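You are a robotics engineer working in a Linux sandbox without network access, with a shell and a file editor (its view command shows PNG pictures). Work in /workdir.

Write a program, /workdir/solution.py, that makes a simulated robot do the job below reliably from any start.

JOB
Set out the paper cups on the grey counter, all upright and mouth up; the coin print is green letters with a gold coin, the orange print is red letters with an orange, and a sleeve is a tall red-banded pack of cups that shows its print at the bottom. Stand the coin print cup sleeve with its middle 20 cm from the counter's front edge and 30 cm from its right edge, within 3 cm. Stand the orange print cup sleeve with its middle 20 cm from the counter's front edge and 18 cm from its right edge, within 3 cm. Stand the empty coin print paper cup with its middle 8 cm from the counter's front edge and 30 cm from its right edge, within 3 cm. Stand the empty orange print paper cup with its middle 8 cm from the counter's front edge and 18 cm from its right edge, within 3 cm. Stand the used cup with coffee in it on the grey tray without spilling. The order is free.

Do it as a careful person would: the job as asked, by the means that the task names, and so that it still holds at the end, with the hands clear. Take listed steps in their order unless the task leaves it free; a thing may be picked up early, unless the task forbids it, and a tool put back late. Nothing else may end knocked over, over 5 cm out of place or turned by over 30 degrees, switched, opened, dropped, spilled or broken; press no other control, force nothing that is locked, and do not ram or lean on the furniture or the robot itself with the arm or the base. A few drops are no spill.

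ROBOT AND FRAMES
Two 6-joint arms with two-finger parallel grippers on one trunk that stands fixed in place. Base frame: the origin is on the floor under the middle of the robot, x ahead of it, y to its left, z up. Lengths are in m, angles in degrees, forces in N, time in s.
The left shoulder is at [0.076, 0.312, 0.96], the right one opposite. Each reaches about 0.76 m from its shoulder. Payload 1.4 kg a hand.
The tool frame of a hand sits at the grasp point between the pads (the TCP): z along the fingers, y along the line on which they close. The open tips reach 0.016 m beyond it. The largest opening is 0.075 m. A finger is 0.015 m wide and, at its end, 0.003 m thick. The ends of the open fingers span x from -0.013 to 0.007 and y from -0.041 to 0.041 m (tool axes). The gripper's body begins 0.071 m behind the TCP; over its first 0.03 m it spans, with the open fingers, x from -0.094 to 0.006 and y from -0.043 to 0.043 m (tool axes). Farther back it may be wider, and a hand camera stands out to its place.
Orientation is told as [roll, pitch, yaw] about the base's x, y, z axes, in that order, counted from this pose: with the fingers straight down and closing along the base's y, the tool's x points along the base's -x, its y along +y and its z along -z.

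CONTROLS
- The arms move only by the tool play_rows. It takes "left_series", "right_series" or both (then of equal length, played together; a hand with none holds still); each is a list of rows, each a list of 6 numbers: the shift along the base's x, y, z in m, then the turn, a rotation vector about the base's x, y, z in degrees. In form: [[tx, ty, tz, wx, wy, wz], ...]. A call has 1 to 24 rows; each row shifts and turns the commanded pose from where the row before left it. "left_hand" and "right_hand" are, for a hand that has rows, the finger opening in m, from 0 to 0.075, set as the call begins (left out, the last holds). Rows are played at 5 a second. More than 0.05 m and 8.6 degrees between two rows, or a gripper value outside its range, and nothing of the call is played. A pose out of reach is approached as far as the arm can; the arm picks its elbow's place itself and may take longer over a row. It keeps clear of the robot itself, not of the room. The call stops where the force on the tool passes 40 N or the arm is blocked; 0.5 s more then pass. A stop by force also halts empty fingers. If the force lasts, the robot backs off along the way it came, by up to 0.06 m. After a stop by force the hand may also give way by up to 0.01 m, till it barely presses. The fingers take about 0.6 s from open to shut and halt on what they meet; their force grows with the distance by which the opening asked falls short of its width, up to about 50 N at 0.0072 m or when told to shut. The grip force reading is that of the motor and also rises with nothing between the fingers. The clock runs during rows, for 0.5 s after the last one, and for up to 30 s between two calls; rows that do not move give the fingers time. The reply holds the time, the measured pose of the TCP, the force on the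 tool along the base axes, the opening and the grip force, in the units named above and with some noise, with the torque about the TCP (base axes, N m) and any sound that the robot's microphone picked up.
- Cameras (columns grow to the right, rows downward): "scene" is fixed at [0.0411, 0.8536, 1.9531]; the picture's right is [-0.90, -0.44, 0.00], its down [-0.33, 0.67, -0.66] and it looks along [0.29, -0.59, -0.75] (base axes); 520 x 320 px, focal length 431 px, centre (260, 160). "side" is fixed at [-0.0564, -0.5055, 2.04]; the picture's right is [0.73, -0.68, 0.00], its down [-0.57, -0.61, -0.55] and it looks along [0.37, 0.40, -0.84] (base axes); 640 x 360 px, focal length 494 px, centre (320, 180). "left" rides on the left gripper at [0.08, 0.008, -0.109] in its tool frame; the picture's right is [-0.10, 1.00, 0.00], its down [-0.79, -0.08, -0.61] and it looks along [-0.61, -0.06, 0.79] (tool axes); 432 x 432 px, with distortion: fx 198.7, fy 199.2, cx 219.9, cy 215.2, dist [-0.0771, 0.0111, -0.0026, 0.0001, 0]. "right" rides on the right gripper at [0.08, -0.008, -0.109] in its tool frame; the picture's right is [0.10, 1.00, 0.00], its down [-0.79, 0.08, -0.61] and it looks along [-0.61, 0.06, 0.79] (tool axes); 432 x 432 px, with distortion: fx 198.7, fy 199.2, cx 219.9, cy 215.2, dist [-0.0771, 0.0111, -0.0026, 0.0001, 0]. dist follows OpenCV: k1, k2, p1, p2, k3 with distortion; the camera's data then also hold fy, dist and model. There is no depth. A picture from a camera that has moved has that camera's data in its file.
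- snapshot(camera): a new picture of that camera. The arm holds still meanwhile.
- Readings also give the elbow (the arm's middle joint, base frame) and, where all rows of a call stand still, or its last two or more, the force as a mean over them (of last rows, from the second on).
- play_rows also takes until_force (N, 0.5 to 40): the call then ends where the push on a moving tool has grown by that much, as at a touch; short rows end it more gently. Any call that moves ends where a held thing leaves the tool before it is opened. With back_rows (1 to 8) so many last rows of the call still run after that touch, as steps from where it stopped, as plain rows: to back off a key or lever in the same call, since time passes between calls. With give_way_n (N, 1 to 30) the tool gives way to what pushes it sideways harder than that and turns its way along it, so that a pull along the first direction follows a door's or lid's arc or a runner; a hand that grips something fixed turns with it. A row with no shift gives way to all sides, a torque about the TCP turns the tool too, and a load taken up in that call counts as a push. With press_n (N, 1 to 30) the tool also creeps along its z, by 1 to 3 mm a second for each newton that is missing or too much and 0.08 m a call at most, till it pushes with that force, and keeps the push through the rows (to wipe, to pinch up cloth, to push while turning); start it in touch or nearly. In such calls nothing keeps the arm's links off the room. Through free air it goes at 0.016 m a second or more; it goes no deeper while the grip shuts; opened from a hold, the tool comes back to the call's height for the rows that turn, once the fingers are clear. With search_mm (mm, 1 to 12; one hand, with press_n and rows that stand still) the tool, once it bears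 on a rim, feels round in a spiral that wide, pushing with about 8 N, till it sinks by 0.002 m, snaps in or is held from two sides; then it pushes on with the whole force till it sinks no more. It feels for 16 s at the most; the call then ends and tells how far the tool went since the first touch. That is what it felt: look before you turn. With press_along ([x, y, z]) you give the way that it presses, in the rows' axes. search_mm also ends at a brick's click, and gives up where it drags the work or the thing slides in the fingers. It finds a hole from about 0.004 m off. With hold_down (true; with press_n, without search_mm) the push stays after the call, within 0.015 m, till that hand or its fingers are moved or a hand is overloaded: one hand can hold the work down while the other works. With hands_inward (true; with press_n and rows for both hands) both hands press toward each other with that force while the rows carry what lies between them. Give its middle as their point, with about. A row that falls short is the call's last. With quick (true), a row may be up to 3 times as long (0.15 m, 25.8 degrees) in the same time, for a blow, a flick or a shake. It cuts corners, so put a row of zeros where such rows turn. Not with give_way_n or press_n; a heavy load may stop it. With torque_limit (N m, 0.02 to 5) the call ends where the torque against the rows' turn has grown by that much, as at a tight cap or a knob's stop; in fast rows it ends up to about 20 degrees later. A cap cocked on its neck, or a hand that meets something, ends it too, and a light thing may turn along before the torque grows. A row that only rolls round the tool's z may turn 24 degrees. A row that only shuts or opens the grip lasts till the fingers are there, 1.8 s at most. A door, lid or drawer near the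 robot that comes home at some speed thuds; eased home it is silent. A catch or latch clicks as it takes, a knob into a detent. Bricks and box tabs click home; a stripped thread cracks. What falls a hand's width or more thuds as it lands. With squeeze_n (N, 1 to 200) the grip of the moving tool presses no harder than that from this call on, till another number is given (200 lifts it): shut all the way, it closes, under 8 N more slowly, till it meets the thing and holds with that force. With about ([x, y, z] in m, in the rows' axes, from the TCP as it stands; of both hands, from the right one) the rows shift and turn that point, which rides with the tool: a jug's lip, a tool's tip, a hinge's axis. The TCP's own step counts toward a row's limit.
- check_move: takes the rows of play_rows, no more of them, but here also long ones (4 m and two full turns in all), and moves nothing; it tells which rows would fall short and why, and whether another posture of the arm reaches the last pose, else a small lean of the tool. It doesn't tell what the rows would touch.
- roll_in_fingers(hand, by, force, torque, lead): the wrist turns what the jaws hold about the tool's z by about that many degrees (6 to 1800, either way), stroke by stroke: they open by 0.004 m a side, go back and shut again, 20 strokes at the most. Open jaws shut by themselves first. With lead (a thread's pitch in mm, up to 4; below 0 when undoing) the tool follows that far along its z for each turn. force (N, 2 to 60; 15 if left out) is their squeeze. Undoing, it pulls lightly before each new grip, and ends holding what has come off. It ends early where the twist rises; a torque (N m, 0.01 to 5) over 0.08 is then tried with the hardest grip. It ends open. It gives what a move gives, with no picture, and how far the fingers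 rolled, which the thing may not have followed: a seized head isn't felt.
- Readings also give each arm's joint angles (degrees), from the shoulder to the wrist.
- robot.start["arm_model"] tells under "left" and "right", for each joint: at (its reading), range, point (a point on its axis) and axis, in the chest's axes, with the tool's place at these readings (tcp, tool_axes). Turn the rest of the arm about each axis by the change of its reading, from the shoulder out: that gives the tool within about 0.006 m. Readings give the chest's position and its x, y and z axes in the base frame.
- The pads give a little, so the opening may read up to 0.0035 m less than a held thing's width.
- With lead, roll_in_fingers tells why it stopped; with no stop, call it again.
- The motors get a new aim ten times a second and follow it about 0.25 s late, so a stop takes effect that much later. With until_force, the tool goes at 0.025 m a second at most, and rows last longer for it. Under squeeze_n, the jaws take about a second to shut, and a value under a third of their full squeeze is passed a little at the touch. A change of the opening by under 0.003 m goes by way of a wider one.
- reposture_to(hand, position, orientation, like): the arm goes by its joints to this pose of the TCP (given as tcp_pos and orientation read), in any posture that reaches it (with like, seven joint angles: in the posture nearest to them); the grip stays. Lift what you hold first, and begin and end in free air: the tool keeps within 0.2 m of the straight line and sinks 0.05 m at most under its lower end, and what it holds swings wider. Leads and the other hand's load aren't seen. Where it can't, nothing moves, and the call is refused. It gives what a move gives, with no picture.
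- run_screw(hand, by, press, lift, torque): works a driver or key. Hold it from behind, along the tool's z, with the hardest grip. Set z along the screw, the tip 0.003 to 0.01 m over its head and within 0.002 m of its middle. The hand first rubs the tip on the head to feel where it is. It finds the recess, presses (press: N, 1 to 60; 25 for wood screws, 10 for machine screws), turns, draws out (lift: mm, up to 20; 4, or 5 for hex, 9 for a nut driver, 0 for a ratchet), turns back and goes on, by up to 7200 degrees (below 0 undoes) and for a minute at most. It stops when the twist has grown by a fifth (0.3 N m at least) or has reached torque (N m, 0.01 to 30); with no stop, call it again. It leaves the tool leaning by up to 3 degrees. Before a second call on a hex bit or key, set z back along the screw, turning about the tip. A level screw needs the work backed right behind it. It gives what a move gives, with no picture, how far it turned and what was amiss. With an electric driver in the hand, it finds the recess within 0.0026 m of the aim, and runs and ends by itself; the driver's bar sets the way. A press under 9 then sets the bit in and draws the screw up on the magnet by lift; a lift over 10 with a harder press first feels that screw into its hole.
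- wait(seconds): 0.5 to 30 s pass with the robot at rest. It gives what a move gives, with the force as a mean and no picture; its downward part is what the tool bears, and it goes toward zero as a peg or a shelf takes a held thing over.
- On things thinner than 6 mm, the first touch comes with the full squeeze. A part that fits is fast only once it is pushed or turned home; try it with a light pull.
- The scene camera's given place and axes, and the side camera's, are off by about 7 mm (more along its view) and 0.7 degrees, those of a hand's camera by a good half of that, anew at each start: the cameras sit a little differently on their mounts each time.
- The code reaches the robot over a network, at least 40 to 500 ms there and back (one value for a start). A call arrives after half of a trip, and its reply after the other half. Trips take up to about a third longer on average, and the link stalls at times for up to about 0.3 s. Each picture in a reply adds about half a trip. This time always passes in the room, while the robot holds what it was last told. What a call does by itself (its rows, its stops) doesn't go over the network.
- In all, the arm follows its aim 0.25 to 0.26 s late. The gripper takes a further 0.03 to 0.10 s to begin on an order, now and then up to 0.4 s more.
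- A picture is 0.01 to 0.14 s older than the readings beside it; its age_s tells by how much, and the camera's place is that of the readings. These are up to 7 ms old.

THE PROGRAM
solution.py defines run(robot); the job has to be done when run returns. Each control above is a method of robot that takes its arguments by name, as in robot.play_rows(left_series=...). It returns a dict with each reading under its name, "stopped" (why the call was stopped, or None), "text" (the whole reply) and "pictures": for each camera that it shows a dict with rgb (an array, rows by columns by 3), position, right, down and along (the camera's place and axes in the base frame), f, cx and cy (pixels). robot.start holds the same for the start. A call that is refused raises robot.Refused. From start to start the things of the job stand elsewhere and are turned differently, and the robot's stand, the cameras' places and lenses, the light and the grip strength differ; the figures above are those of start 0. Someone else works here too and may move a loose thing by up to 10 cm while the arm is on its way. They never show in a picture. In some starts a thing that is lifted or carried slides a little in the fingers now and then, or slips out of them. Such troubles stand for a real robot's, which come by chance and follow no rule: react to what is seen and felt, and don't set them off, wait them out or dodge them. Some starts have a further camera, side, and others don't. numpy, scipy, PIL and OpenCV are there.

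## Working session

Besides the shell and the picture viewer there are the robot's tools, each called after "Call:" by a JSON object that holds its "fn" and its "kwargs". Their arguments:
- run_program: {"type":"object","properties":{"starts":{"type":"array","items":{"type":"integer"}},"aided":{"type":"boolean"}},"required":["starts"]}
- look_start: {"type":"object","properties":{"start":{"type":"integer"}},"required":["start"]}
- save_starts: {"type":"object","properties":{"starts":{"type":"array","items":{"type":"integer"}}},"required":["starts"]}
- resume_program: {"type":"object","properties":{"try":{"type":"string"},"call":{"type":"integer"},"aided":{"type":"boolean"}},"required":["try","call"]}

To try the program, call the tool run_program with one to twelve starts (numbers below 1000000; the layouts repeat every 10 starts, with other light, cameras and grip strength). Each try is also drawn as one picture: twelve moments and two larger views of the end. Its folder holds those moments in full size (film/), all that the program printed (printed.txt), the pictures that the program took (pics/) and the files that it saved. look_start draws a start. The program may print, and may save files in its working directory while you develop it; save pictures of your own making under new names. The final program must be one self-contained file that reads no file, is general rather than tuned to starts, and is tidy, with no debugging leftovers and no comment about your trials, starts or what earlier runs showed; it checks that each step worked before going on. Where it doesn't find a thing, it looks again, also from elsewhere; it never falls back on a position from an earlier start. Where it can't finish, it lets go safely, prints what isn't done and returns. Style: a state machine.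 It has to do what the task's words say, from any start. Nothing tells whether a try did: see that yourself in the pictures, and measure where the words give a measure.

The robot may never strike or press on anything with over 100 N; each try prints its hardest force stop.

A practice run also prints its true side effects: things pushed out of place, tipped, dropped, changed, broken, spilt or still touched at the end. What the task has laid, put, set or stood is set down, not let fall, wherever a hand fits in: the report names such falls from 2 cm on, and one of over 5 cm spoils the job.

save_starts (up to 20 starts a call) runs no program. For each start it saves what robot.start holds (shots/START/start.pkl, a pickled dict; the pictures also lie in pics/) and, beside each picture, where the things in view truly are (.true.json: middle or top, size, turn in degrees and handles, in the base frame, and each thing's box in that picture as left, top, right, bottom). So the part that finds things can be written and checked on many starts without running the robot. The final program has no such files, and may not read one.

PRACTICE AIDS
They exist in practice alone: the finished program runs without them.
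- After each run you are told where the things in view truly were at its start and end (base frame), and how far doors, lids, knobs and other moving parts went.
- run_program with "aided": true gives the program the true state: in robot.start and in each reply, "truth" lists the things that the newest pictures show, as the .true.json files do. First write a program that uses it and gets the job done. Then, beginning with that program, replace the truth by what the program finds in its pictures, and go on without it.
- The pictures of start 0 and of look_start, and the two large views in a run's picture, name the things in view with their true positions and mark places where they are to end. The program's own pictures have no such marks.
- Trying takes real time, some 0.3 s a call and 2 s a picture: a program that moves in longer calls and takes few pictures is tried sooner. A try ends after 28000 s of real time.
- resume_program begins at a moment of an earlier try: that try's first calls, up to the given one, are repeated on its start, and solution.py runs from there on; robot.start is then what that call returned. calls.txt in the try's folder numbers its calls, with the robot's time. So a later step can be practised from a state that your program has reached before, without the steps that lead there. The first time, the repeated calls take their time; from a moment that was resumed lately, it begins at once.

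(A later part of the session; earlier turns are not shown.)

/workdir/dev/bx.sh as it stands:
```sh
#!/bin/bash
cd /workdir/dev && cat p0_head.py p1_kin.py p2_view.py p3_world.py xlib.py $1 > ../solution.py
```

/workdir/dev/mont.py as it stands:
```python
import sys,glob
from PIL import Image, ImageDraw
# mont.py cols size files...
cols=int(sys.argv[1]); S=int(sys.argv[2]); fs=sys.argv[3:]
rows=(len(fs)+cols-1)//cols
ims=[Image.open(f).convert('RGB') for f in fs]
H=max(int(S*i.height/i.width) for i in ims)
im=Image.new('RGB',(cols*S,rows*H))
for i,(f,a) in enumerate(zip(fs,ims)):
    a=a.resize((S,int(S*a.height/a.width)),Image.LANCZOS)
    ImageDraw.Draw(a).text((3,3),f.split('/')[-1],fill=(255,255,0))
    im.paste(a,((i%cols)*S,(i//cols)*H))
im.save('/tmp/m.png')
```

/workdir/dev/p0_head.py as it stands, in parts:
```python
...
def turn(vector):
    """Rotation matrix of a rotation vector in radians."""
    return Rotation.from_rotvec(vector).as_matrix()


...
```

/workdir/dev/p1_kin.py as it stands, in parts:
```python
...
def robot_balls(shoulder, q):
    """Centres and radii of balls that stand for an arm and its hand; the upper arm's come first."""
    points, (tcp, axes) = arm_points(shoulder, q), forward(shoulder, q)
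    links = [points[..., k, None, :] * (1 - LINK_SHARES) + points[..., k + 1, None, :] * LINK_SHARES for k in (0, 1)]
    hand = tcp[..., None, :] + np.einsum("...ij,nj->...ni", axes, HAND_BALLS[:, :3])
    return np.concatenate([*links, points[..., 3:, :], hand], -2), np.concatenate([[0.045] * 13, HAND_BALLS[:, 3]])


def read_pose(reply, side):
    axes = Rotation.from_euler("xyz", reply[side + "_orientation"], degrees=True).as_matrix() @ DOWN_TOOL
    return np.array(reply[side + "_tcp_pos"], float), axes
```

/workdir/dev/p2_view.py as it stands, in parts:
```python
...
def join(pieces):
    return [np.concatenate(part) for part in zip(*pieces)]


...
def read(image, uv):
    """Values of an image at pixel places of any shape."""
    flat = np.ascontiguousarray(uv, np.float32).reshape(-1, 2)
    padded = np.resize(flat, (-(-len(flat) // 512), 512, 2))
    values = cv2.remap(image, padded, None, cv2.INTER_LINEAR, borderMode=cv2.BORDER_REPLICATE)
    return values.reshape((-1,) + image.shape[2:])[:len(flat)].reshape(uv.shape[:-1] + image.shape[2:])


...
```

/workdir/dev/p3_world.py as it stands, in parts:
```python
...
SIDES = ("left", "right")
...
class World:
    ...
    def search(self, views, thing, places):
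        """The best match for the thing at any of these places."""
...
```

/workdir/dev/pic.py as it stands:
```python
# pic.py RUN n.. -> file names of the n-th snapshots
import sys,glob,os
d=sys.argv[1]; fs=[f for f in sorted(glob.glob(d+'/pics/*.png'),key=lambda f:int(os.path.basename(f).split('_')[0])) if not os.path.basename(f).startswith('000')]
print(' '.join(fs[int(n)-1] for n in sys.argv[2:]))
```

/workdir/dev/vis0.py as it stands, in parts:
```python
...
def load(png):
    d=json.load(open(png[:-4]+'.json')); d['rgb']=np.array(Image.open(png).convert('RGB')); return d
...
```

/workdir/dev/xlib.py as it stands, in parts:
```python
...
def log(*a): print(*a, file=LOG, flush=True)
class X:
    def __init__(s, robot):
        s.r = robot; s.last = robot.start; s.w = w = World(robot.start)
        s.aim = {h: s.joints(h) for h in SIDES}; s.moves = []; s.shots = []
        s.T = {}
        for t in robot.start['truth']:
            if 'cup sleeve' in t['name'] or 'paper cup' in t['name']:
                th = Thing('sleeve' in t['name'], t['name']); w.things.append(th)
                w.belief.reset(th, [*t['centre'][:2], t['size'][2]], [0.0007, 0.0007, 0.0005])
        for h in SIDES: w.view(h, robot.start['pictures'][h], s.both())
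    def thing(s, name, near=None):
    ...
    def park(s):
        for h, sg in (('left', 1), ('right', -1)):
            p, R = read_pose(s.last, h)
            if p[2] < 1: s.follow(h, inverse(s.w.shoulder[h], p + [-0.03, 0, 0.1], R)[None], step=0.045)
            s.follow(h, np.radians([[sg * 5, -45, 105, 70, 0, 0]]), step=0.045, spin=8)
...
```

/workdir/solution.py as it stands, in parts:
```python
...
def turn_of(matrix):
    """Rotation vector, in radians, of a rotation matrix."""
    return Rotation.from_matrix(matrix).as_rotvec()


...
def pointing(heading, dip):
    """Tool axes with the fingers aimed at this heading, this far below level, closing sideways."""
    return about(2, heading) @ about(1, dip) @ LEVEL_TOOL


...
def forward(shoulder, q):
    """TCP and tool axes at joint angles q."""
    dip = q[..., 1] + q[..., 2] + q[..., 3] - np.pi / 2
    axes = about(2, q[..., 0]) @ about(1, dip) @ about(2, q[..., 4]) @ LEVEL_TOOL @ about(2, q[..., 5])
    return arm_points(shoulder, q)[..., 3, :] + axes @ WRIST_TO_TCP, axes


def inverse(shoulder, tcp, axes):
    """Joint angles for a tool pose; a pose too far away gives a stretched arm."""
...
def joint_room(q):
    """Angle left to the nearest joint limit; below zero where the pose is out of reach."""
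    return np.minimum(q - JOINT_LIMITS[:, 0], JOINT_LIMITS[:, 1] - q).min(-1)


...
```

```bash
cd /workdir; grep -h "weak" runs/01[23]_*/log.txt | awk '{print $2,$3,$5,$7}' | sort -k3 -n | awk '$3<0.72' | head -70 | column -c 200; grep -c "look #" runs/013*/log.txt
```

```text
runs/013_start22/log.txt:68
runs/013_start23/log.txt:68
runs/013_start24/log.txt:107
runs/013_start25/log.txt:89
runs/013_start26/log.txt:70
runs/013_start27/log.txt:76
runs/013_start28/log.txt:182
runs/013_start29/log.txt:68bash: column: command not found
```

```bash
cd /workdir
cat > dev/x4.py <<'EOF'
def run(robot):
    x=X(robot); x.park(); out=[]
    for h,sg in (('right',-1),('left',1)):
        p0,R0=forward(x.w.shoulder[h],x.aim[h])
        for dip in (13,21,32,45,60):
            for z in (0.95,1.0,1.06):
                for y in ((-0.42,-0.31,-0.2,-0.1,0.0,0.1) if h=='right' else (0.31,0.1)):
                    for head in ((-30,0,30,60) if h=='right' else (-30,0)):
                        R=pointing(np.radians(head),np.radians(dip)); a=np.array([0.5,y,z])
                        if joint_room(inverse(x.w.shoulder[h],a,R))<0.02: continue
                        rows=[[*(a-p0),*np.degrees(turn_of(R@R0.T))],[-0.4,0,0,0,0,0]]
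                        try: r=robot.check_move(**{h+'_series':[list(map(float,k)) for k in rows]}); t=r['text']
                        except robot.Refused as e: t='REFUSED '+str(e)
                        out.append((h,dip,z,y,head,t)); log(h,dip,z,y,head,t.replace('\n',' | ')[:400])
    pickle.dump(out,open('out.pkl','wb'))
EOF
sed -i 's/for h in SIDES: w.view(h, robot.start/for h in (): w.view(h, robot.start/' dev/xlib.py; cp solution.py dev/last_013.py; dev/bx.sh x4.py; python3 -m py_compile solution.py
```

```text
(no output)
```

Call:
{"fn": "run_program", "kwargs": {"starts": [27], "aided": true}}

```text
start 27: the program ran to its end; ended at 52 s after 365 calls; force stops 0; side effects: none; picture: runs/014_start27/film.png
truly, at the start (base frame, m): orange print paper cup middle [0.604, -0.02, 0.939], turned -90.0 degrees; tray top [0.61, 0.221, 0.904], turned 180.0 degrees; orange print paper cup middle [0.686, -0.166, 0.939], turned -103.0 degrees; service counter top [0.43, 0.34, 0.9], turned -90.0 degrees; coin print paper cup middle [0.452, -0.018, 0.939], turned 77.0 degrees; coin print cup sleeve middle [0.705, -0.063, 1.002], turned 15.0 degrees; orange print cup sleeve middle [0.658, -0.3, 1.005], turned -148.0 degrees; microfibre cloth middle [0.46, 0.569, 0.903], its own corners [[0.295, 0.739, 0.903], [0.293, 0.415, 0.904], [0.616, 0.407, 0.903], [0.618, 0.729, 0.905]], 100% lying open
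truly, at the end (base frame, m): orange print paper cup middle [0.604, -0.02, 0.939], turned -90.0 degrees; tray top [0.61, 0.221, 0.904], turned 180.0 degrees; orange print paper cup middle [0.686, -0.166, 0.939], turned -103.0 degrees; service counter top [0.43, 0.34, 0.9], turned -90.0 degrees; coin print paper cup middle [0.452, -0.018, 0.939], turned 77.0 degrees; coin print cup sleeve middle [0.705, -0.063, 1.002], turned 15.0 degrees; orange print cup sleeve middle [0.658, -0.3, 1.005], turned -148.0 degrees; microfibre cloth middle [0.46, 0.569, 0.903], its own corners [[0.295, 0.739, 0.903], [0.293, 0.415, 0.904], [0.616, 0.407, 0.903], [0.618, 0.729, 0.905]], 100% lying open
```

```bash
cd /workdir; head -8 runs/014_start27/log.txt | cut -c1-420; sed -n 20,26p runs/014_start27/log.txt | cut -c1-420; cut -d' ' -f6- runs/014_start27/log.txt | sed 's/[0-9.]\+/N/g' | sort | uniq -c | sort -rn | head -12 | cut -c1-400
```

```text
  left t=2.0 dq [-31.2 -46.4  14.3 -16.9   0.5 -36.1] lag [ 0.25  0.09 -0.46  0.67  0.16  0.03] w 0.0753 0.0 F [-1.1, -0.3, 3.2] 
  right t=4.1 dq [ 31.6 -46.4  14.3 -18.3   0.1  36.6] lag [-0.38  0.01 -0.27  0.66  0.29 -0.5 ] w 0.0751 0.0 F [-0.4, -2.6, 4.2] 
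right 13 0.95 -0.42 -30 right hand would fall short: row 2 (row 2: joint 2, 3 at its end (1 is at the shoulder); short by 0.142 m and 0.0 degrees; no clear posture reaches the last pose from here; it does with the tool turned by [15.0, 26.0, 0.0] degrees about the base axes)
right 13 0.95 -0.42 0 right hand would fall short: row 2 (row 2: joint 6 at its end (1 is at the shoulder); short by 0.099 m and 0.0 degrees; no clear posture reaches the last pose from here)
right 13 0.95 -0.42 30 right hand would fall short: row 2 (row 2: joint 6 at its end (1 is at the shoulder); short by 0.175 m and 0.0 degrees; no clear posture reaches the last pose from here)
right 13 0.95 -0.31 -30 right hand would fall short: row 2 (row 2: the arm would meet the robot's body; short by 0.136 m and 0.0 degrees; no clear posture reaches the last pose from here)
right 13 0.95 -0.31 0 right hand would fall short: row 2 (row 2: joint 2, 3 at its end (1 is at the shoulder); short by 0.18 m and 0.0 degrees; no clear posture reaches the last pose from here)
right 13 0.95 -0.31 30 right hand would fall short: row 2 (row 2: joint 6 at its end (1 is at the shoulder); short by 0.128 m and 0.0 degrees; no clear posture reaches the last pose from here)
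right 13 0.95 0.0 30 right hand would fall short: row 2 (row 2: the arm would meet the robot's body; short by 0.046 m and 0.0 degrees; no clear posture reaches the last pose from here; it does with the tool turned by [3.0, 2.0, 15.0] degrees about the base axes)
right 13 0.95 0.0 60 every row is in reach
right 13 0.95 0.1 0 right hand would fall short: row 2 (row 2: joint 4, 6 at its end (1 is at the shoulder); short by 0.061 m and 1.0 degrees; no clear posture reaches the last pose from here; it does with the tool turned by [0.0, 30.0, 0.0] degrees about the base axes)
right 13 0.95 0.1 30 right hand would fall short: row 2 (row 2: the arm would meet the robot's body; short by 0.051 m and 0.0 degrees; no clear posture reaches the last pose from here; it does with the tool turned by [-6.0, 21.0, 21.0] degrees about the base axes)
right 13 0.95 0.1 60 every row is in reach
right 13 1.0 -0.42 -30 right hand would fall short: row 2 (row 2: the arm would meet the robot's body; short by 0.148 m and 0.0 degrees; no clear posture reaches the last pose from here)
right 13 1.0 -0.42 0 right hand would fall short: row 2 (row 2: joint 4 at its end (1 is at the shoulder); short by 0.102 m and 0.0 degrees; no clear posture reaches the last pose from here)
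     77 right hand would fall short: row N (row N: joint N at its end (N is at the shoulder); short by N m and N degrees; no clear posture reaches the last pose from here)
     76 every row is in reach
     29 right hand would fall short: row N (row N: joint N at its end (N is at the shoulder); short by N m and N degrees; no clear posture reaches the last pose from here; it does with the tool turned by [N, N, N] degrees about the base axes)
     28 right hand would fall short: row N (row N: the arm would meet the robot's body; short by N m and N degrees; no clear posture reaches the last pose from here)
     19 right hand would fall short: row N (row N: the arm would meet the robot's body; short by N m and N degrees; no clear posture reaches the last pose from here; it does with the tool turned by [N, N, N] degrees about the base axes)
     19 right hand would fall short: row N (row N: the arm would meet the robot's body; short by N m and N degrees; no clear posture reaches the last pose from here; it does with the tool turned by [-N, N, N] degrees about the base axes)
     13 right hand would fall short: row N (row N: joint N, N at its end (N is at the shoulder); short by N m and N degrees; no clear posture reaches the last pose from here)
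     12 right hand would fall short: row N (row N: the arm would meet the robot's body; short by N m and N degrees; no clear posture reaches the last pose from here; it does with the tool turned by [-N, -N, -N] degrees about the base axes)
     12 right hand would fall short: row N (row N: joint N at its end (N is at the shoulder); short by N m and N degrees; no clear posture reaches the last pose from here; it does with the tool turned by [-N, N, -N] degrees about the base axes)
     10 left hand would fall short: row N (row N: joint N at its end (N is at the shoulder); short by N m and N degrees; no clear posture reaches the last pose from here; it does with the tool turned by [-N, N, -N] degrees about the base axes)
      8 left hand would fall short: row N (row N: joint N at its end (N is at the shoulder); short by N m and N degrees; no clear posture reaches the last pose from here)
      7 right hand would fall short: row N (row N: the arm would meet the robot's body; short by N m and N degrees; no clear posture reaches the last pose from here; it does with the tool turned by [-N, N, -N] degrees about the base axes)
```

```bash
cd /workdir; cat > /tmp/a.py <<'EOF'
exec(open('/workdir/dev/lib.py').read())
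import re
np.set_printoptions(precision=3)
out=pickle.load(open('runs/014_start27/out.pkl','rb')); R0=pickle.load(open('runs/013_start27/rec.pkl','rb'))[0]
sh={h:np.add(R0['chest position'],[R0['arm_model'][h]['point'][0][0],R0['arm_model'][h]['point'][0][1],R0['arm_model'][h]['point'][1][2]]) for h in SIDES}
print(sh)
for h,dip,z,y,head,t in out:
    m=re.search(r"row (\d): (.*?); short by ([\d.]+) m",t)
    R=pointing(np.radians(head),np.radians(dip))
    if not m: continue
    p=np.array([0.1+float(m[3]),y,z]); q=inverse(sh[h],p,R); c,r=robot_balls(sh[h],q); c=c[13:]; r=r[13:]
    d=np.linalg.norm(c-sh[h],axis=1)-r
    if 'body' in m[2]:
        print(h[0],dip,z,y,head,'row',m[1],'tcp',p,'q',np.degrees(q).round(),'dsh %.3f'%d.min(),c[np.argmin(d)], 'rmin %.3f'%(np.hypot(c[:,0],c[:,1])-r).min(), 'xmin %.3f'%(c[:,0]-r).min())
EOF
python3 /tmp/a.py | cut -c1-170 | awk 'NR%2==1'
```

```text
{'left': array([0.06, 0.3 , 0.96]), 'right': array([ 0.06, -0.3 ,  0.96])}
r 13 0.95 -0.2 0 row 2 tcp [ 0.238 -0.2    0.95 ] q [ 76. -57. 166.  24. -71.  41.] dsh 0.099 [ 0.136 -0.2    1.019] rmin 0.202 xmin 0.081
r 13 0.95 -0.1 60 row 2 tcp [ 0.167 -0.1    0.95 ] q [ 66. -84. 174.  13.  -6.   1.] dsh 0.089 [ 0.098 -0.219  0.898] rmin 0.138 xmin 0.076
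r 13 0.95 0.0 30 row 2 tcp [0.146 0.    0.95 ] q [102. -13. 151. -12. -68.  34.] dsh 0.216 [ 0.058 -0.051  1.019] rmin 0.037 xmin 0.007
r 13 1.0 -0.42 -30 row 2 tcp [ 0.248 -0.42   1.   ] q [-38. -78. 163.  19.   8.  -2.] dsh 0.067 [ 0.129 -0.351  0.948] rmin 0.354 xmin 0.109
r 13 1.0 -0.31 0 row 2 tcp [ 0.282 -0.31   1.   ] q [ -8. -79. 163.  19.   8.  -2.] dsh 0.066 [ 0.145 -0.31   0.948] rmin 0.318 xmin 0.125
r 13 1.0 -0.2 60 row 2 tcp [ 0.201 -0.2    1.   ] q [-26. -55. 150.  69.  76. -73.] dsh 0.056 [ 0.132 -0.319  0.948] rmin 0.237 xmin 0.110
r 13 1.0 0.0 0 row 2 tcp [0.18 0.   1.  ] q [ 96.  15. 104.  86. -76. 116.] dsh 0.253 [ 0.125 -0.05   1.015] rmin 0.023 xmin 0.023
r 13 1.0 0.1 30 row 2 tcp [0.151 0.1   1.   ] q [ 97.   3. 125.  -8. -64.  28.] dsh 0.313 [0.032 0.031 0.948] rmin 0.025 xmin 0.012
r 13 1.06 -0.31 0 row 2 tcp [ 0.265 -0.31   1.06 ] q [-11. -75. 148.  30.  10.  -2.] dsh 0.063 [ 0.128 -0.31   1.008] rmin 0.310 xmin 0.108
r 13 1.06 0.0 30 row 2 tcp [0.145 0.    1.06 ] q [102. -23. 131.  18. -68.  34.] dsh 0.219 [ 0.026 -0.069  1.008] rmin 0.036 xmin 0.006
r 21 0.95 -0.42 -30 row 2 tcp [ 0.228 -0.42   0.95 ] q [-47. -81. 167.  25.  16.  -6.] dsh 0.058 [ 0.104 -0.348  0.917] rmin 0.344 xmin 0.084
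r 21 0.95 -0.31 0 row 2 tcp [ 0.267 -0.31   0.95 ] q [ -8. -81. 167.  25.   8.  -3.] dsh 0.057 [ 0.124 -0.31   0.917] rmin 0.314 xmin 0.104
r 21 0.95 -0.2 60 row 2 tcp [ 0.196 -0.2    0.95 ] q [-17. -64. 159.  55.  66. -58.] dsh 0.061 [ 0.124 -0.324  0.917] rmin 0.229 xmin 0.104
r 21 0.95 0.0 0 row 2 tcp [0.17 0.   0.95] q [ 96.  14. 111.  69. -68. 105.] dsh 0.246 [ 0.118 -0.05   0.972] rmin 0.007 xmin 0.007
r 21 0.95 0.1 0 row 2 tcp [0.143 0.1   0.95 ] q [ 98.  38.  77.  85. -68. 112.] dsh 0.341 [0.091 0.05  0.972] rmin 0.072 xmin -0.020
r 21 1.0 -0.42 -30 row 2 tcp [ 0.255 -0.42   1.   ] q [-34. -67. 156.  22.   4.  -1.] dsh 0.066 [ 0.131 -0.348  0.967] rmin 0.352 xmin 0.111
r 21 1.0 -0.31 0 row 2 tcp [ 0.288 -0.31   1.   ] q [ -6. -67. 156.  22.   6.  -2.] dsh 0.066 [ 0.145 -0.31   0.967] rmin 0.322 xmin 0.125
r 21 1.0 -0.2 60 row 2 tcp [ 0.201 -0.2    1.   ] q [-16. -59. 147.  60.  65. -56.] dsh 0.054 [ 0.129 -0.324  0.967] rmin 0.232 xmin 0.109
r 21 1.0 0.0 0 row 2 tcp [0.171 0.    1.   ] q [ 95.  11. 103.  80. -68. 105.] dsh 0.253 [ 0.119 -0.05   1.022] rmin 0.008 xmin 0.008
r 21 1.0 0.1 30 row 2 tcp [0.145 0.1   1.   ] q [ 96.   4. 117.  13. -59.  39.] dsh 0.311 [0.021 0.028 0.967] rmin 0.015 xmin 0.001
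r 21 1.06 -0.2 30 row 2 tcp [ 0.185 -0.2    1.06 ] q [ 82. -71. 137.  57. -48.  25.] dsh 0.053 [ 0.061 -0.272  1.027] rmin 0.205 xmin 0.041
r 21 1.06 0.1 30 row 2 tcp [0.144 0.1   1.06 ] q [ 96.   2. 105.  27. -59.  39.] dsh 0.318 [0.02  0.028 1.027] rmin 0.015 xmin -0.000
r 32 0.95 -0.31 -30 row 2 tcp [ 0.25 -0.31  0.95] q [ 29. -55. 154.  42. -47.  41.] dsh 0.070 [ 0.123 -0.237  0.945] rmin 0.247 xmin 0.103
r 32 0.95 -0.2 30 row 2 tcp [ 0.267 -0.2    0.95 ] q [ 21. -57. 158.  21.   7.  -5.] dsh 0.065 [ 0.14  -0.273  0.945] rmin 0.259 xmin 0.120
r 32 0.95 -0.1 0 row 2 tcp [ 0.139 -0.1    0.95 ] q [101.  -8. 129.  76. -56. 110.] dsh 0.144 [ 0.092 -0.15   0.982] rmin 0.079 xmin -0.028
r 32 0.95 0.0 0 row 2 tcp [0.149 0.    0.95 ] q [ 95.  11. 109.  69. -58. 100.] dsh 0.243 [ 0.102 -0.05   0.982] rmin -0.018 xmin -0.018
r 32 0.95 0.1 0 row 2 tcp [0.119 0.1   0.95 ] q [ 98.  35.  76.  83. -57. 106.] dsh 0.340 [0.072 0.05  0.982] rmin 0.070 xmin -0.048
r 32 1.0 -0.42 -30 row 2 tcp [ 0.249 -0.42   1.   ] q [-35. -57. 147.  32.   4.  -3.] dsh 0.065 [ 0.122 -0.347  0.995] rmin 0.347 xmin 0.102
r 32 1.0 -0.31 0 row 2 tcp [ 0.285 -0.31   1.   ] q [ -5. -57. 147.  32.   5.  -3.] dsh 0.066 [ 0.138 -0.31   0.995] rmin 0.319 xmin 0.118
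r 32 1.0 -0.2 60 row 2 tcp [ 0.188 -0.2    1.   ] q [ -2. -60. 142.  61.  48. -44.] dsh 0.050 [ 0.115 -0.327  0.995] rmin 0.217 xmin 0.095
r 32 1.0 0.0 0 row 2 tcp [0.148 0.    1.   ] q [ 96.   9. 100.  80. -58. 101.] dsh 0.252 [ 0.101 -0.05   1.032] rmin -0.019 xmin -0.019
r 32 1.0 0.1 30 row 2 tcp [0.129 0.1   1.   ] q [ 96.   7. 105.  35. -51.  49.] dsh 0.314 [0.002 0.027 0.995] rmin 0.007 xmin -0.018
r 32 1.06 0.1 30 row 2 tcp [0.129 0.1   1.06 ] q [ 96.   7.  91.  48. -51.  49.] dsh 0.325 [0.002 0.027 1.055] rmin 0.007 xmin -0.018
r 45 0.95 -0.31 -30 row 2 tcp [ 0.248 -0.31   0.95 ] q [ 16. -48. 146.  47. -31.  37.] dsh 0.070 [ 0.123 -0.238  0.978] rmin 0.248 xmin 0.103
r 45 0.95 -0.31 60 row 2 tcp [ 0.19 -0.31  0.95] q [ -44.  -30.  138.   86.   43. -110.] dsh 0.066 [ 0.127 -0.319  0.992] rmin 0.299 xmin 0.098
r 45 0.95 -0.2 30 row 2 tcp [ 0.264 -0.2    0.95 ] q [ 24. -44. 147.  32.   4.  -4.] dsh 0.066 [ 0.139 -0.272  0.978] rmin 0.260 xmin 0.119
r 45 0.95 -0.1 0 row 2 tcp [ 0.109 -0.1    0.95 ] q [101. -11. 126.  76. -44. 105.] dsh 0.143 [ 0.07  -0.15   0.992] rmin 0.072 xmin -0.055
r 45 0.95 0.0 0 row 2 tcp [0.142 0.    0.95 ] q [ 91.   7. 108.  66. -45.  91.] dsh 0.245 [ 0.103 -0.05   0.992] rmin -0.018 xmin -0.022
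r 45 1.0 -0.31 0 row 2 tcp [ 0.241 -0.31   1.   ] q [ -6. -54. 138.  52.   4.  -4.] dsh 0.058 [ 0.097 -0.31   1.028] rmin 0.305 xmin 0.077
r 45 1.0 -0.2 60 row 2 tcp [ 0.145 -0.2    1.   ] q [ 31. -64. 137.  66.  20. -21.] dsh 0.054 [ 0.073 -0.325  1.028] rmin 0.182 xmin 0.053
r 45 1.0 0.1 30 row 2 tcp [0.113 0.1   1.   ] q [ 94.  12.  92.  52. -39.  55.] dsh 0.323 [-0.012  0.028  1.028] rmin 0.010 xmin -0.032
r 60 0.95 -0.31 0 row 2 tcp [ 0.254 -0.31   0.95 ] q [ -4. -37. 139.  49.   2.  -3.] dsh 0.063 [ 0.122 -0.31   1.015] rmin 0.313 xmin 0.102
r 60 0.95 -0.31 60 row 2 tcp [ 0.182 -0.31   0.95 ] q [-26. -38. 137.  79.  30. -86.] dsh 0.066 [ 0.125 -0.308  1.   ] rmin 0.283 xmin 0.096
r 60 0.95 -0.2 30 row 2 tcp [ 0.225 -0.2    0.95 ] q [ 32. -38. 139.  49.  -1.   1.] dsh 0.062 [ 0.111 -0.266  1.015] rmin 0.234 xmin 0.091
r 60 0.95 0.0 0 row 2 tcp [0.133 0.    0.95 ] q [ 85.   6. 105.  66. -30.  84.] dsh 0.246 [ 0.106 -0.05   1.   ] rmin -0.019 xmin -0.019
l 13 1.06 0.31 0 row 2 tcp [0.266 0.31  1.06 ] q [ 11. -75. 148.  30. -10.   2.] dsh 0.064 [0.129 0.31  1.008] rmin 0.311 xmin 0.109
l 21 1.0 0.31 0 row 2 tcp [0.289 0.31  1.   ] q [  6. -67. 156.  22.  -6.   2.] dsh 0.066 [0.146 0.31  0.967] rmin 0.323 xmin 0.126
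l 32 0.95 0.31 0 row 2 tcp [0.292 0.31  0.95 ] q [  5. -56. 158.  20.  -4.   3.] dsh 0.067 [0.145 0.31  0.945] rmin 0.322 xmin 0.125
l 32 1.0 0.31 0 row 2 tcp [0.284 0.31  1.   ] q [  5. -57. 147.  32.  -5.   3.] dsh 0.065 [0.137 0.31  0.995] rmin 0.319 xmin 0.117
l 45 0.95 0.31 -30 row 2 tcp [0.172 0.31  0.95 ] q [ 55. -52. 144.  83. -45.  83.] dsh 0.052 [0.113 0.286 0.992] rmin 0.293 xmin 0.027
l 45 0.95 0.1 0 row 2 tcp [0.11 0.1  0.95] q [-100.  -11.  126.   76.   44. -105.] dsh 0.143 [0.071 0.15  0.992] rmin 0.073 xmin -0.054
l 60 0.95 0.31 -30 row 2 tcp [0.158 0.31  0.95 ] q [ 29. -55. 141.  77. -25.  55.] dsh 0.056 [0.11 0.28 1.  ] rmin 0.286 xmin 0.024
```

```bash
cd /workdir; cat > dev/t_lag.py <<'EOF'
exec(open('/workdir/dev/lib.py').read())
np.set_printoptions(precision=2)
def data(d):
    st,calls=pickle.load(open(d+'/rec.pkl','rb'))
    sh={h:np.add(st['chest position'],[st['arm_model'][h]['point'][0][0],st['arm_model'][h]['point'][0][1],st['arm_model'][h]['point'][1][2]]) for h in SIDES}
    cmd={h:read_pose(st,h) for h in SIDES}; out=[]; prev={h:inverse(sh[h],*cmd[h]) for h in SIDES}
    for i,(n,kw,r) in enumerate(calls,1):
        if n!='play_rows': continue
        h='left' if 'left_series' in kw else 'right'; p,R=cmd[h]; rows=np.array(kw[h+'_series']); Q=[inverse(sh[h],p,R)]
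        for row in rows: p=p+row[:3]; R=turn(np.radians(row[3:]))@R; Q.append(inverse(sh[h],p,R))
        m=read_pose(r,h); bad=r['stopped'] or 'out of reach' in r['text']; qm=inverse(sh[h],*m)
        out.append(dict(i=i,h=h,Q=np.degrees(Q),q0=np.degrees(prev[h]),q=np.degrees(qm),w=r[h+'_gripper_width'],gf=r[h+'_grasp_force'],bad=bad,tcp=m[0],F=r[h+'_wrist_force'])); prev[h]=qm
        cmd[h]=m if bad else (p,R)
    return out
if __name__=='__main__':
  for d in sorted(glob.glob('runs/013_*')):
    D=data(d)
    for h in SIDES:
        s=''
        for j in range(6):
            X=[];Y=[]
            for c in D:
                if c['h']!=h or c['bad'] or c['w']<0.073: continue
                dq=c['Q'][-1,j]-c['Q'][max(-3,-len(c['Q'])),j]; mv=c['q'][j]-c['q0'][j]
                if abs(mv)<0.3 or np.sign(mv)!=np.sign(dq): continue
                X.append([np.sign(dq),1]);Y.append(c['Q'][-1,j]-c['q'][j])
            if len(Y)>6:
                k=np.linalg.lstsq(np.array(X),Y,rcond=None)[0]; s+=' | b %.2f o %5.2f sd %.2f'%(*k,np.std(Y-np.array(X)@k))
        print(d[-2:],h[0],s)
EOF
python3 dev/t_lag.py
```

```text
22 l  | b 0.19 o -0.00 sd 0.13 | b 0.57 o  0.05 sd 0.34 | b 0.59 o  0.10 sd 0.44 | b 0.63 o -0.03 sd 0.34 | b 0.13 o -0.13 sd 0.17 | b 0.26 o -0.02 sd 0.15
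22 r  | b 0.21 o  0.05 sd 0.21 | b 0.48 o  0.15 sd 0.24 | b 0.44 o -0.11 sd 0.38 | b 0.42 o  0.15 sd 0.43 | b 0.40 o  0.04 sd 0.31 | b 0.23 o -0.02 sd 0.27
23 l  | b 0.19 o  0.05 sd 0.23 | b 0.62 o -0.02 sd 0.38 | b 0.52 o -0.15 sd 0.44 | b 0.47 o -0.04 sd 0.33 | b 0.31 o -0.03 sd 0.28 | b 0.33 o  0.07 sd 0.24
23 r  | b 0.21 o  0.15 sd 0.28 | b 0.53 o  0.05 sd 0.36 | b 0.41 o  0.06 sd 0.55 | b 0.43 o -0.09 sd 0.50 | b 0.38 o -0.04 sd 0.28 | b 0.33 o  0.15 sd 0.30
24 l  | b 0.19 o -0.00 sd 0.27 | b 0.83 o  0.42 sd 0.85 | b 0.73 o  0.47 sd 1.03 | b 0.46 o  0.32 sd 0.79 | b 0.33 o -0.02 sd 0.68 | b 0.25 o  0.02 sd 0.32
24 r  | b 0.16 o -0.37 sd 0.41 | b 0.60 o -0.39 sd 0.40 | b 0.48 o  0.58 sd 0.47 | b 0.59 o  0.11 sd 0.54 | b 0.20 o  0.13 sd 0.39 | b 0.20 o -0.15 sd 0.41
25 l  | b 0.18 o  0.06 sd 0.20 | b 0.74 o -0.02 sd 0.41 | b 0.55 o -0.01 sd 0.44 | b 0.45 o -0.19 sd 0.36 | b 0.38 o -0.01 sd 0.20 | b 0.25 o  0.07 sd 0.21
25 r  | b 0.30 o  0.08 sd 0.29 | b 0.56 o  0.18 sd 0.37 | b 0.38 o -0.19 sd 0.64 | b 0.38 o -0.16 sd 0.52 | b 0.50 o -0.06 sd 0.31 | b 0.28 o  0.10 sd 0.36
26 l  | b 0.25 o -0.22 sd 0.28 | b 0.52 o  0.14 sd 0.32 | b 0.50 o -0.03 sd 0.36 | b 0.41 o -0.05 sd 0.40 | b 0.35 o  0.16 sd 0.30 | b 0.27 o -0.19 sd 0.24
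26 r  | b 0.15 o  0.14 sd 0.25 | b 0.74 o  0.17 sd 0.35 | b 0.78 o -0.32 sd 0.31 | b 0.25 o  0.20 sd 0.41 | b 0.35 o  0.06 sd 0.21 | b 0.22 o -0.13 sd 0.34
27 l  | b 0.17 o  0.02 sd 0.31 | b 0.77 o  0.02 sd 0.37 | b 0.58 o -0.06 sd 0.43 | b 0.52 o  0.02 sd 0.33 | b 0.25 o -0.08 sd 0.34 | b 0.27 o  0.04 sd 0.25
27 r  | b 0.29 o -0.14 sd 0.26 | b 0.47 o  0.04 sd 0.25 | b 0.46 o  0.01 sd 0.28 | b 0.52 o -0.07 sd 0.30 | b 0.18 o  0.20 sd 0.36 | b 0.23 o -0.12 sd 0.20
28 l  | b 0.27 o  0.07 sd 0.26 | b 0.55 o  0.14 sd 0.34 | b 0.51 o -0.21 sd 0.44 | b 0.36 o  0.00 sd 0.36 | b 0.22 o -0.09 sd 0.33 | b 0.19 o -0.04 sd 0.26
28 r  | b 0.26 o  0.11 sd 0.34 | b 0.34 o  0.06 sd 0.38 | b 0.22 o  0.03 sd 0.54 | b 0.28 o -0.08 sd 0.71 | b 0.50 o -0.08 sd 0.38 | b 0.11 o  0.28 sd 0.50
29 l  | b 0.31 o  0.13 sd 0.52 | b 0.48 o  0.22 sd 0.31 | b 0.62 o -0.23 sd 0.33 | b 0.46 o  0.10 sd 0.35 | b 0.15 o -0.13 sd 0.50 | b 0.22 o  0.22 sd 0.33
29 r  | b 0.26 o -0.03 sd 0.31 | b 0.59 o  0.14 sd 0.24 | b 0.59 o -0.15 sd 0.33 | b 0.50 o  0.03 sd 0.36 | b 0.41 o  0.16 sd 0.36 | b 0.31 o -0.00 sd 0.34
```

```bash
cd /workdir; cat > /tmp/b.py <<'EOF'
__name__='x'
exec(open('/workdir/dev/t_lag.py').read())
A=[]
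for d in sorted(glob.glob('runs/013_*')):
    D=data(d)
    for k,c in enumerate(D):
        # drop calls just before an opening (contact)
        c['contact']= c['w']<0.073 and any(e['w']>0.073 for e in D[k+1:k+4])
        c['load']=0 if c['w']>0.073 else 2 if c['gf']>10 else 1
        A.append(c)
for j in range(6):
  print('joint',j)
  for load in (0,1,2):
    s=''
    for lo,hi in ((0,0.33),(0.33,0.45),(0.45,0.56),(0.56,0.8)):
        X=[];Y=[]
        for c in A:
            r=np.hypot(c['tcp'][0]-0.06,abs(c['tcp'][1]-(0.3 if c['h']=='left' else -0.3)))
            if c['bad'] or c['contact'] or c['load']!=load or not lo<r<=hi or c['q'][2]<33: continue
            dq=c['Q'][-1,j]-c['Q'][max(-3,-len(c['Q'])),j]; mv=c['q'][j]-c['q0'][j]
            if abs(mv)<0.3 or np.sign(mv)!=np.sign(dq): continue
            X.append(np.sign(dq));Y.append(c['Q'][-1,j]-c['q'][j])
        X,Y=np.array(X),np.array(Y)
        s+=' | '+' '.join('%5.2f±%.2f(%3d)'%(np.median(Y[X==g]),np.std(Y[X==g]),(X==g).sum()) if (X==g).sum()>1 else ' '*15 for g in (-1,1))
    print(' load',load,s)
EOF
python3 /tmp/b.py
```

```text
joint 0
 load 0  | -0.12±0.60( 50)  0.22±0.69( 70) | -0.27±0.19( 85)  0.18±0.21( 43) | -0.21±0.15( 88)  0.26±0.13( 64) | -0.24±0.10( 36)  0.25±0.13(118)
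 load 1  |                                 | -0.30±0.18( 13)  0.33±0.03(  2) | -0.26±0.10( 17)  0.13±0.20( 20) | -0.26±0.03(  4)  0.21±0.09(  3)
 load 2  |                                 |                                 | -0.20±0.20(  7)  0.24±0.15(  4) | -0.29±0.11(  9)  0.25±0.01(  3)
joint 1
 load 0  | -0.22±0.32(109)  0.25±0.25( 20) | -0.44±0.22( 40)  0.44±0.33( 83) | -0.85±0.40( 44)  0.62±0.42(100) | -1.17±0.65( 27)  0.78±0.48(169)
 load 1  |                                 | -0.60±0.32( 16)  0.43±0.03(  2) | -1.05±0.28( 32)  0.66±0.18(  6) | -0.82±0.54( 12)  0.36±0.29(  8)
 load 2  |                                 |                                 | -1.11±0.66( 12)                 | -1.35±1.20( 20)  0.59±0.55(  4)
joint 2
 load 0  | -0.43±0.53( 46)  0.33±0.66( 81) | -0.57±0.71( 84)  0.44±0.44( 43) | -0.37±0.59(125)  0.48±0.40( 60) | -0.61±0.55(142)  0.62±0.58( 52)
 load 1  |                                 |                  0.36±0.34( 17) | -0.43±0.36( 14)  0.34±0.56( 31) | -0.58±0.79( 21)  0.30±0.84( 11)
 load 2  |                                 |                                 | -0.31±0.76(  2)  0.35±0.43( 12) | -0.45±0.56( 19)  0.13±0.53( 14)
joint 3
 load 0  | -0.44±0.24( 31)  0.47±0.34( 83) | -0.41±0.43( 84)  0.34±0.53( 45) | -0.40±0.71( 88)  0.22±0.62( 93) | -0.44±0.54( 95)  0.52±0.51( 90)
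 load 1  |                                 | -0.43±0.29(  6)  0.55±0.27(  7) | -1.12±0.51( 24)  0.19±0.49( 16) | -0.71±0.47( 16) -0.07±0.49( 16)
 load 2  |                                 |                                 | -0.74±1.34(  8)  0.17±1.84(  5) | -1.39±1.29( 20) -0.53±2.98( 16)
joint 4
 load 0  | -0.27±0.62( 77)  0.11±0.65( 44) | -0.32±0.47( 30)  0.40±0.26( 90) | -0.39±0.27( 54)  0.42±0.27( 81) | -0.36±0.27( 94)  0.38±0.20( 43)
 load 1  |                                 |                  0.44±0.15( 12) | -0.25±0.56( 15)  0.43±0.20( 19) | -0.30±0.18(  7)  0.05±0.19(  7)
 load 2  |                                 |                                 | -0.21±0.04(  3)  0.70±0.63(  7) | -0.20±0.16(  8)  0.44±0.64( 12)
joint 5
 load 0  | -0.25±0.46( 43)  0.32±0.48( 75) | -0.28±0.28( 91)  0.22±0.28( 30) | -0.15±0.52( 99)  0.26±0.29( 66) | -0.21±0.18( 44)  0.27±0.24( 88)
 load 1  |                                 | -0.33±0.17( 12)                 | -0.29±0.20( 19)  0.36±0.33( 16) | -0.24±0.19(  6)  0.32±0.14(  7)
 load 2  |                                 |                                 | -0.28±0.59(  8)  0.08±0.22(  4) | -0.14±0.27( 13)  0.23±0.20(  7)
```

```bash
cd /workdir; for d in runs/012_* runs/013_*; do echo "## $d"; awk '/MOVE/{printf "\n  %s %s %s d%s:", $2,$3,$4,$6} /-> LIFT/{c=1} /-> RELEASE/{c=0} c&&/ w 0/{for(i=1;i<=NF;i++) if($i=="w") printf " %.1f",$(i+1)*1000} c&&/target err/{printf " (t%s)", $(NF-1)}' $d/log.txt | grep -v ":$"; done
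```

```text
## runs/012_start0

  orange cup right d32: 62.0 (t1) 62.0 62.0 62.0 (t1) 62.0 62.0
  orange sleeve right d20: 69.6 (t0) 69.6 69.6 (t1) 69.6 69.6 69.6 69.6
  used cup left d45: 58.6 (t1) 58.4 58.4 58.7 58.7 (t1) 58.7 58.7
  coin sleeve left d13: 71.1 (t1) 71.1 71.0 71.0 (t1) 71.0 71.0 71.0
  coin cup left d45: 58.8 (t0) 58.8 58.8 (t1) 58.8 58.8
## runs/012_start21

  orange cup right d45: 58.1 (t0) 58.1 58.1 (t0) 58.1 58.1
  coin sleeve right d13: 72.5 (t0) 72.5 72.1 (t1) 72.1 72.1
  orange sleeve right d13: 72.6 (t1) 72.6 (t0) 72.6 72.6
  coin cup left d45: 59.2 (t1) 59.2 59.2 (t1) 59.2 59.2
  used cup left d45: 59.4 (t0) 59.4 59.4 59.4 (t0) 59.4 59.4
## runs/013_start22

  coin cup right d45: 58.3 (t1) 58.3 58.2 (t1) 58.2 58.2
  used cup left d45: 61.9 (t1) 61.9 61.9 61.9 61.9 (t1) 61.9 61.9
  orange cup right d21: 61.3 (t0) 61.3 61.3 61.3 61.3 (t1) 61.3 61.3
  coin sleeve right d13: 71.5 (t1) 71.5 71.5 (t1) 71.5 71.5
  orange sleeve right d13: 71.5 (t1) 71.5 71.5 (t1) 71.5 71.5
## runs/013_start23

  coin cup left d45: 58.5 (t0) 58.5 58.5 (t1) 58.5 58.5
  used cup left d45: 62.9 (t0) 62.9 62.9 62.9 62.9 (t0) 62.9 62.9
  orange cup right d32: 58.7 (t1) 58.7 58.7 58.7 58.7 (t1) 58.7 58.7
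  coin sleeve right d20: 70.9 (t2) 70.9 70.9 (t2) 70.9 70.9 70.9
  orange sleeve right d13: 71.8 (t0) 71.8 71.8 (t0) 71.8 71.8
## runs/013_start24

  coin cup left d45: 59.7 (t0) 59.7 59.7 (t1) 59.7 59.7 59.7 59.7
  used cup left d45: 61.9 61.7
  coin sleeve right d13: 72.4 (t1) 72.4 72.4 72.4 72.4 (t1) 72.4 72.4
  used cup left d45: 75.3 75.3 75.3 (t2.6)
  used cup left d45: (t165.9) (t3.) 75.3 75.3 (t1.6) 75.3 (t0.2) 75.3 75.3 75.3 (t-0.) 57.9 (t0) 57.9 57.9 57.9 (t0) 57.9 57.9 57.9
  orange cup right d32: 59.2 (t1) 59.2 59.2 59.1 59.2 59.1 (t2) 59.1 59.1
  orange sleeve right d13: 71.7 (t1) 71.7 71.7 71.7 (t1) 71.7 71.7
## runs/013_start25

  coin cup right d45: 58.5 (t1) 58.5 58.6 (t1) 58.6 58.6
  used cup left d32: 62.9 (t0) 62.9 62.9 62.9 (t0) 62.9 62.9 62.9
  orange cup right d21: 63.2 (t1) 63.2 63.2 63.2 63.2 63.2 (t1) 63.2 63.2
  coin sleeve right d13: 72.0 (t4) 72.0 71.7 71.5 (t5) 71.5 71.5
  orange sleeve right d13: 70.8 (t1) 70.8 70.8 (t1) 70.8 70.8
## runs/013_start26

  orange cup left d32: 59.6 (t1) 57.5 (t1) 57.5 57.5 57.5 57.5 57.5 (t1) 57.5 57.5
  coin sleeve left d13: 71.5 (t0) 70.4 (t1) 70.4 70.4 70.4 (t1) 70.4 70.4
  orange sleeve right d20: 69.9 (t1) 69.9 69.9 69.9 (t1) 69.9 69.9
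  coin cup left d45: 57.8 (t1) 57.8 57.8 (t0) 57.8 58.0
  used cup left d45: 58.1 (t0) 58.1 57.6 57.6 (t0) 57.6 57.9
## runs/013_start27

  coin cup right d45: 57.7 (t0) 57.7 57.7 (t0) 57.7 57.7 57.8 57.7
  used cup left d45: 58.9 (t0) 58.9
  used cup left d45: 57.8 (t0) 57.9 57.9 57.9 (t1) 57.9 57.8
  orange cup right d32: 61.8 (t1) 61.8 61.8 57.4 (t4) 57.5 57.5 (t4) 57.5 57.5 57.5
## runs/013_start28

  coin cup left d45: 59.2 (t0) 59.2 (t0) 59.2 59.2 59.0 59.0
  used cup left d45: 58.6 (t0) 58.6 58.6 58.6 58.6 (t0) 58.6 58.6
  orange cup right d45: 58.4 (t0) 58.4 58.4 58.4 (t1) 58.4 58.4
  coin sleeve right d13: 72.4 (t1) 72.4 72.4 (t0) 72.4 72.4 72.4
## runs/013_start29

  coin cup right d45: 59.2 (t1) 59.2 59.2 (t1) 59.2 59.2
  used cup left d45: 58.3 (t1) 58.3 58.3 58.3 (t1) 58.3 58.3
  orange cup right d32: 59.1 (t1) 59.1 59.1 59.1 59.1 (t1) 59.1 59.1
  coin sleeve right d13: 71.7 (t0) 71.2 71.2 (t2) 71.2 71.2 71.2
  orange sleeve right d13: 71.7 (t2) 71.7 (t2) 71.7 71.7
```

```bash
cd /workdir; cat > dev/final.py <<'EOF'
# final.py RUN.. : true end errors (aided logs only)
import sys,pickle,numpy as np
G={'coin print cup sleeve':(.2,.3),'orange print cup sleeve':(.2,.18),'coin print paper cup':(.08,.3),'orange print paper cup':(.08,.18)}
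ALL=[]
for d in sys.argv[1:]:
    st,calls=pickle.load(open(d+'/rec.pkl','rb'))
    T=[t for n,k,r in calls[-3:] for t in r.get('truth',[])]; A=[t for r in [st]+[c[2] for c in calls] for t in r.get('truth',[])]
    if not T: print(d,'no truth'); continue
    c=[t for t in A if t['name']=='service counter'][0]; corner=np.array(c['top'][:2])-[.13,.77]; s=''
    for n,g in G.items():
        e=min((np.array(t['centre'][:2])-corner-g for t in T if t['name']==n),key=np.linalg.norm,default=np.array([9,9.])); s+=' %6.1f %6.1f |'%tuple(e*1000)
        if np.linalg.norm(e)<0.03: ALL.append(e)
    print(d[5:],s,'yaw',c.get('yaw'))
print('mean',np.mean(ALL,0)*1000,'sd',np.std(ALL,0)*1000,'max',np.linalg.norm(ALL,axis=1).max()*1000)
EOF
python3 dev/final.py runs/013*; python3 - <<'EOF'
import pickle
st,calls=pickle.load(open('/workdir/runs/013_start22/rec.pkl','rb'))
for t in st['truth']: print({k:v for k,v in t.items() if k not in('box',)})
print([k for k in calls[10][2]])
EOF
```

```text
013_start22     6.0    3.0 |    0.0    7.0 |    2.0    5.0 |    0.0    8.0 | yaw -90.0
013_start23     5.0    8.0 |    3.0   11.0 |    2.0    5.0 |   -5.0    1.0 | yaw -90.0
013_start24     6.0    2.0 |    4.0    8.0 |   10.0   12.0 |    4.0    9.0 | yaw -90.0
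013_start25    -7.0    6.0 |    5.0    9.0 |   -9.0    1.0 |    2.0    6.0 | yaw -90.0
013_start26     2.0    4.0 |    5.0    1.0 |    0.0    3.0 |    2.0    8.0 | yaw -90.0
013_start27   205.0   67.0 |  158.0  -50.0 |    8.0    8.0 |   -2.0    6.0 | yaw -90.0
013_start28     5.0    4.0 |   57.0 -103.0 |    5.0    6.0 |    6.0    7.0 | yaw -90.0
013_start29     4.0    4.0 |   -1.0   -2.0 |    4.0    2.0 |    4.0    4.0 | yaw -90.0
mean [2.4137931  5.37931034] sd [4.13994204 3.19928648] max 15.620499351813331
{'name': 'orange print paper cup', 'centre': [0.569, -0.037, 0.939], 'size': [0.073, 0.073, 0.079], 'yaw': -158.0, 'tilt': 0, 'foot_top_z': [0.9, 0.979]}
{'name': 'tray', 'top': [0.631, 0.211, 0.904], 'size': [0.37, 0.26], 'yaw': -6.0}
{'name': 'orange print paper cup', 'centre': [0.673, -0.208, 0.939], 'size': [0.073, 0.073, 0.079], 'yaw': 176.0, 'tilt': 0, 'foot_top_z': [0.9, 0.979]}
{'name': 'service counter', 'top': [0.48, 0.34, 0.9], 'size': [1.44, 0.2], 'yaw': -90.0}
{'name': 'coin print paper cup', 'centre': [0.465, -0.02, 0.939], 'size': [0.073, 0.073, 0.079], 'yaw': -90.0, 'tilt': 0, 'foot_top_z': [0.9, 0.979]}
{'name': 'coin print cup sleeve', 'centre': [0.697, -0.074, 1.002], 'size': [0.075, 0.075, 0.203], 'yaw': 39.0, 'tilt': 0, 'foot_top_z': [0.9, 1.103]}
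{'name': 'orange print cup sleeve', 'centre': [0.647, -0.319, 1.005], 'size': [0.075, 0.075, 0.21], 'yaw': -105.0, 'tilt': 0, 'foot_top_z': [0.9, 1.11]}
{'name': 'sorting tray', 'centre': [0.631, 0.211, 0.911], 'size': [0.43, 0.32, 0.022], 'yaw': -6.0, 'tilt': 0, 'foot_top_z': [0.9, 0.922]}
{'name': 'microfibre cloth', 'centre': [0.51, 0.569, 0.903], 'corners': [[0.666, 0.407, 0.903], [0.668, 0.729, 0.905], [0.345, 0.739, 0.903], [0.343, 0.415, 0.904]], 'top_z': 0.905, 'own_corners': [[0.345, 0.739, 0.903], [0.343, 0.415, 0.904], [0.666, 0.407, 0.903], [0.668, 0.729, 0.905]], 'lies_open': 1.0}
{'name': 'left stock cupboard door', 'centre': [0.394, 0.264, 0.51], 'handles': [[0.347, 0.087, 0.747]], 'moves': 'turns', 'axis': [0.0, 0.0, -1.0], 'pivot': [0.385, 0.489, 0.509], 'now': 0.0, 'shut_open': [0.0, 108.0]}
{'name': 'right stock cupboard door', 'centre': [0.394, -0.184, 0.51], 'handles': [[0.347, -0.006, 0.747]], 'moves': 'turns', 'axis': [0.0, 0.0, 1.0], 'pivot': [0.385, -0.408, 0.509], 'now': 0.0, 'shut_open': [0.0, 108.0]}
['stopped', 'text', 'taken', 'truth', 'pictures']
```

```bash
cd /workdir; cat > /tmp/c.py <<'EOF'
import sys,pickle,re,numpy as np,glob
for d in sorted(glob.glob('runs/013*')):
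    st,calls=pickle.load(open(d+'/rec.pkl','rb'))
    A=[t for r in [st]+[c[2] for c in calls] for t in r.get('truth',[])]
    c=[t for t in A if t['name']=='service counter']
    if not c: continue
    corner=np.array(c[0]['top'][:2])-[.13,.77]
    L=open(d+'/log.txt').read().split('\n'); ks=[i for i,l in enumerate(L) if l.startswith('     tray')]
    s=''
    for k in (ks[1],ks[-1]):
        E=[]
        for l in L[k-5:k]:
            v=[np.array(x.split(),float) for x in re.findall(r'\[([^\]]*)\]',l)]
            if len(v)<4: continue
            true=v[0]-v[3]/1000; E.append(v[1]-(true-corner))
        s+=str((np.median(E,0)*1000).round(1))
    print(d,s)
EOF
python3 /tmp/c.py
```

```text
runs/013_start22 [-2.9 -5.8][-3.4 -6.3]
runs/013_start23 [-3.6 -4.9][-3.7 -5.5]
runs/013_start24 [-3.9 -7.1][-4.  -6.3]
runs/013_start25 [-4.2 -5.8][-3.5 -5. ]
runs/013_start26 [-4.3 -5.5][-4.1 -4.5]
runs/013_start27 [-2.6 -5.9][-2.9 -5.9]
runs/013_start28 [-4.2 -5.5][-3.5 -4.5]
runs/013_start29 [-3.9 -4.6][-4.2 -4.4]
```

```bash
cd /workdir; python3 dev/mont.py 2 640 $(python3 dev/pic.py runs/013_start27 1 7) runs/013_start27/pics/000_right.png runs/013_start27/pics/000_side.png
```

```text
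(no output)
```

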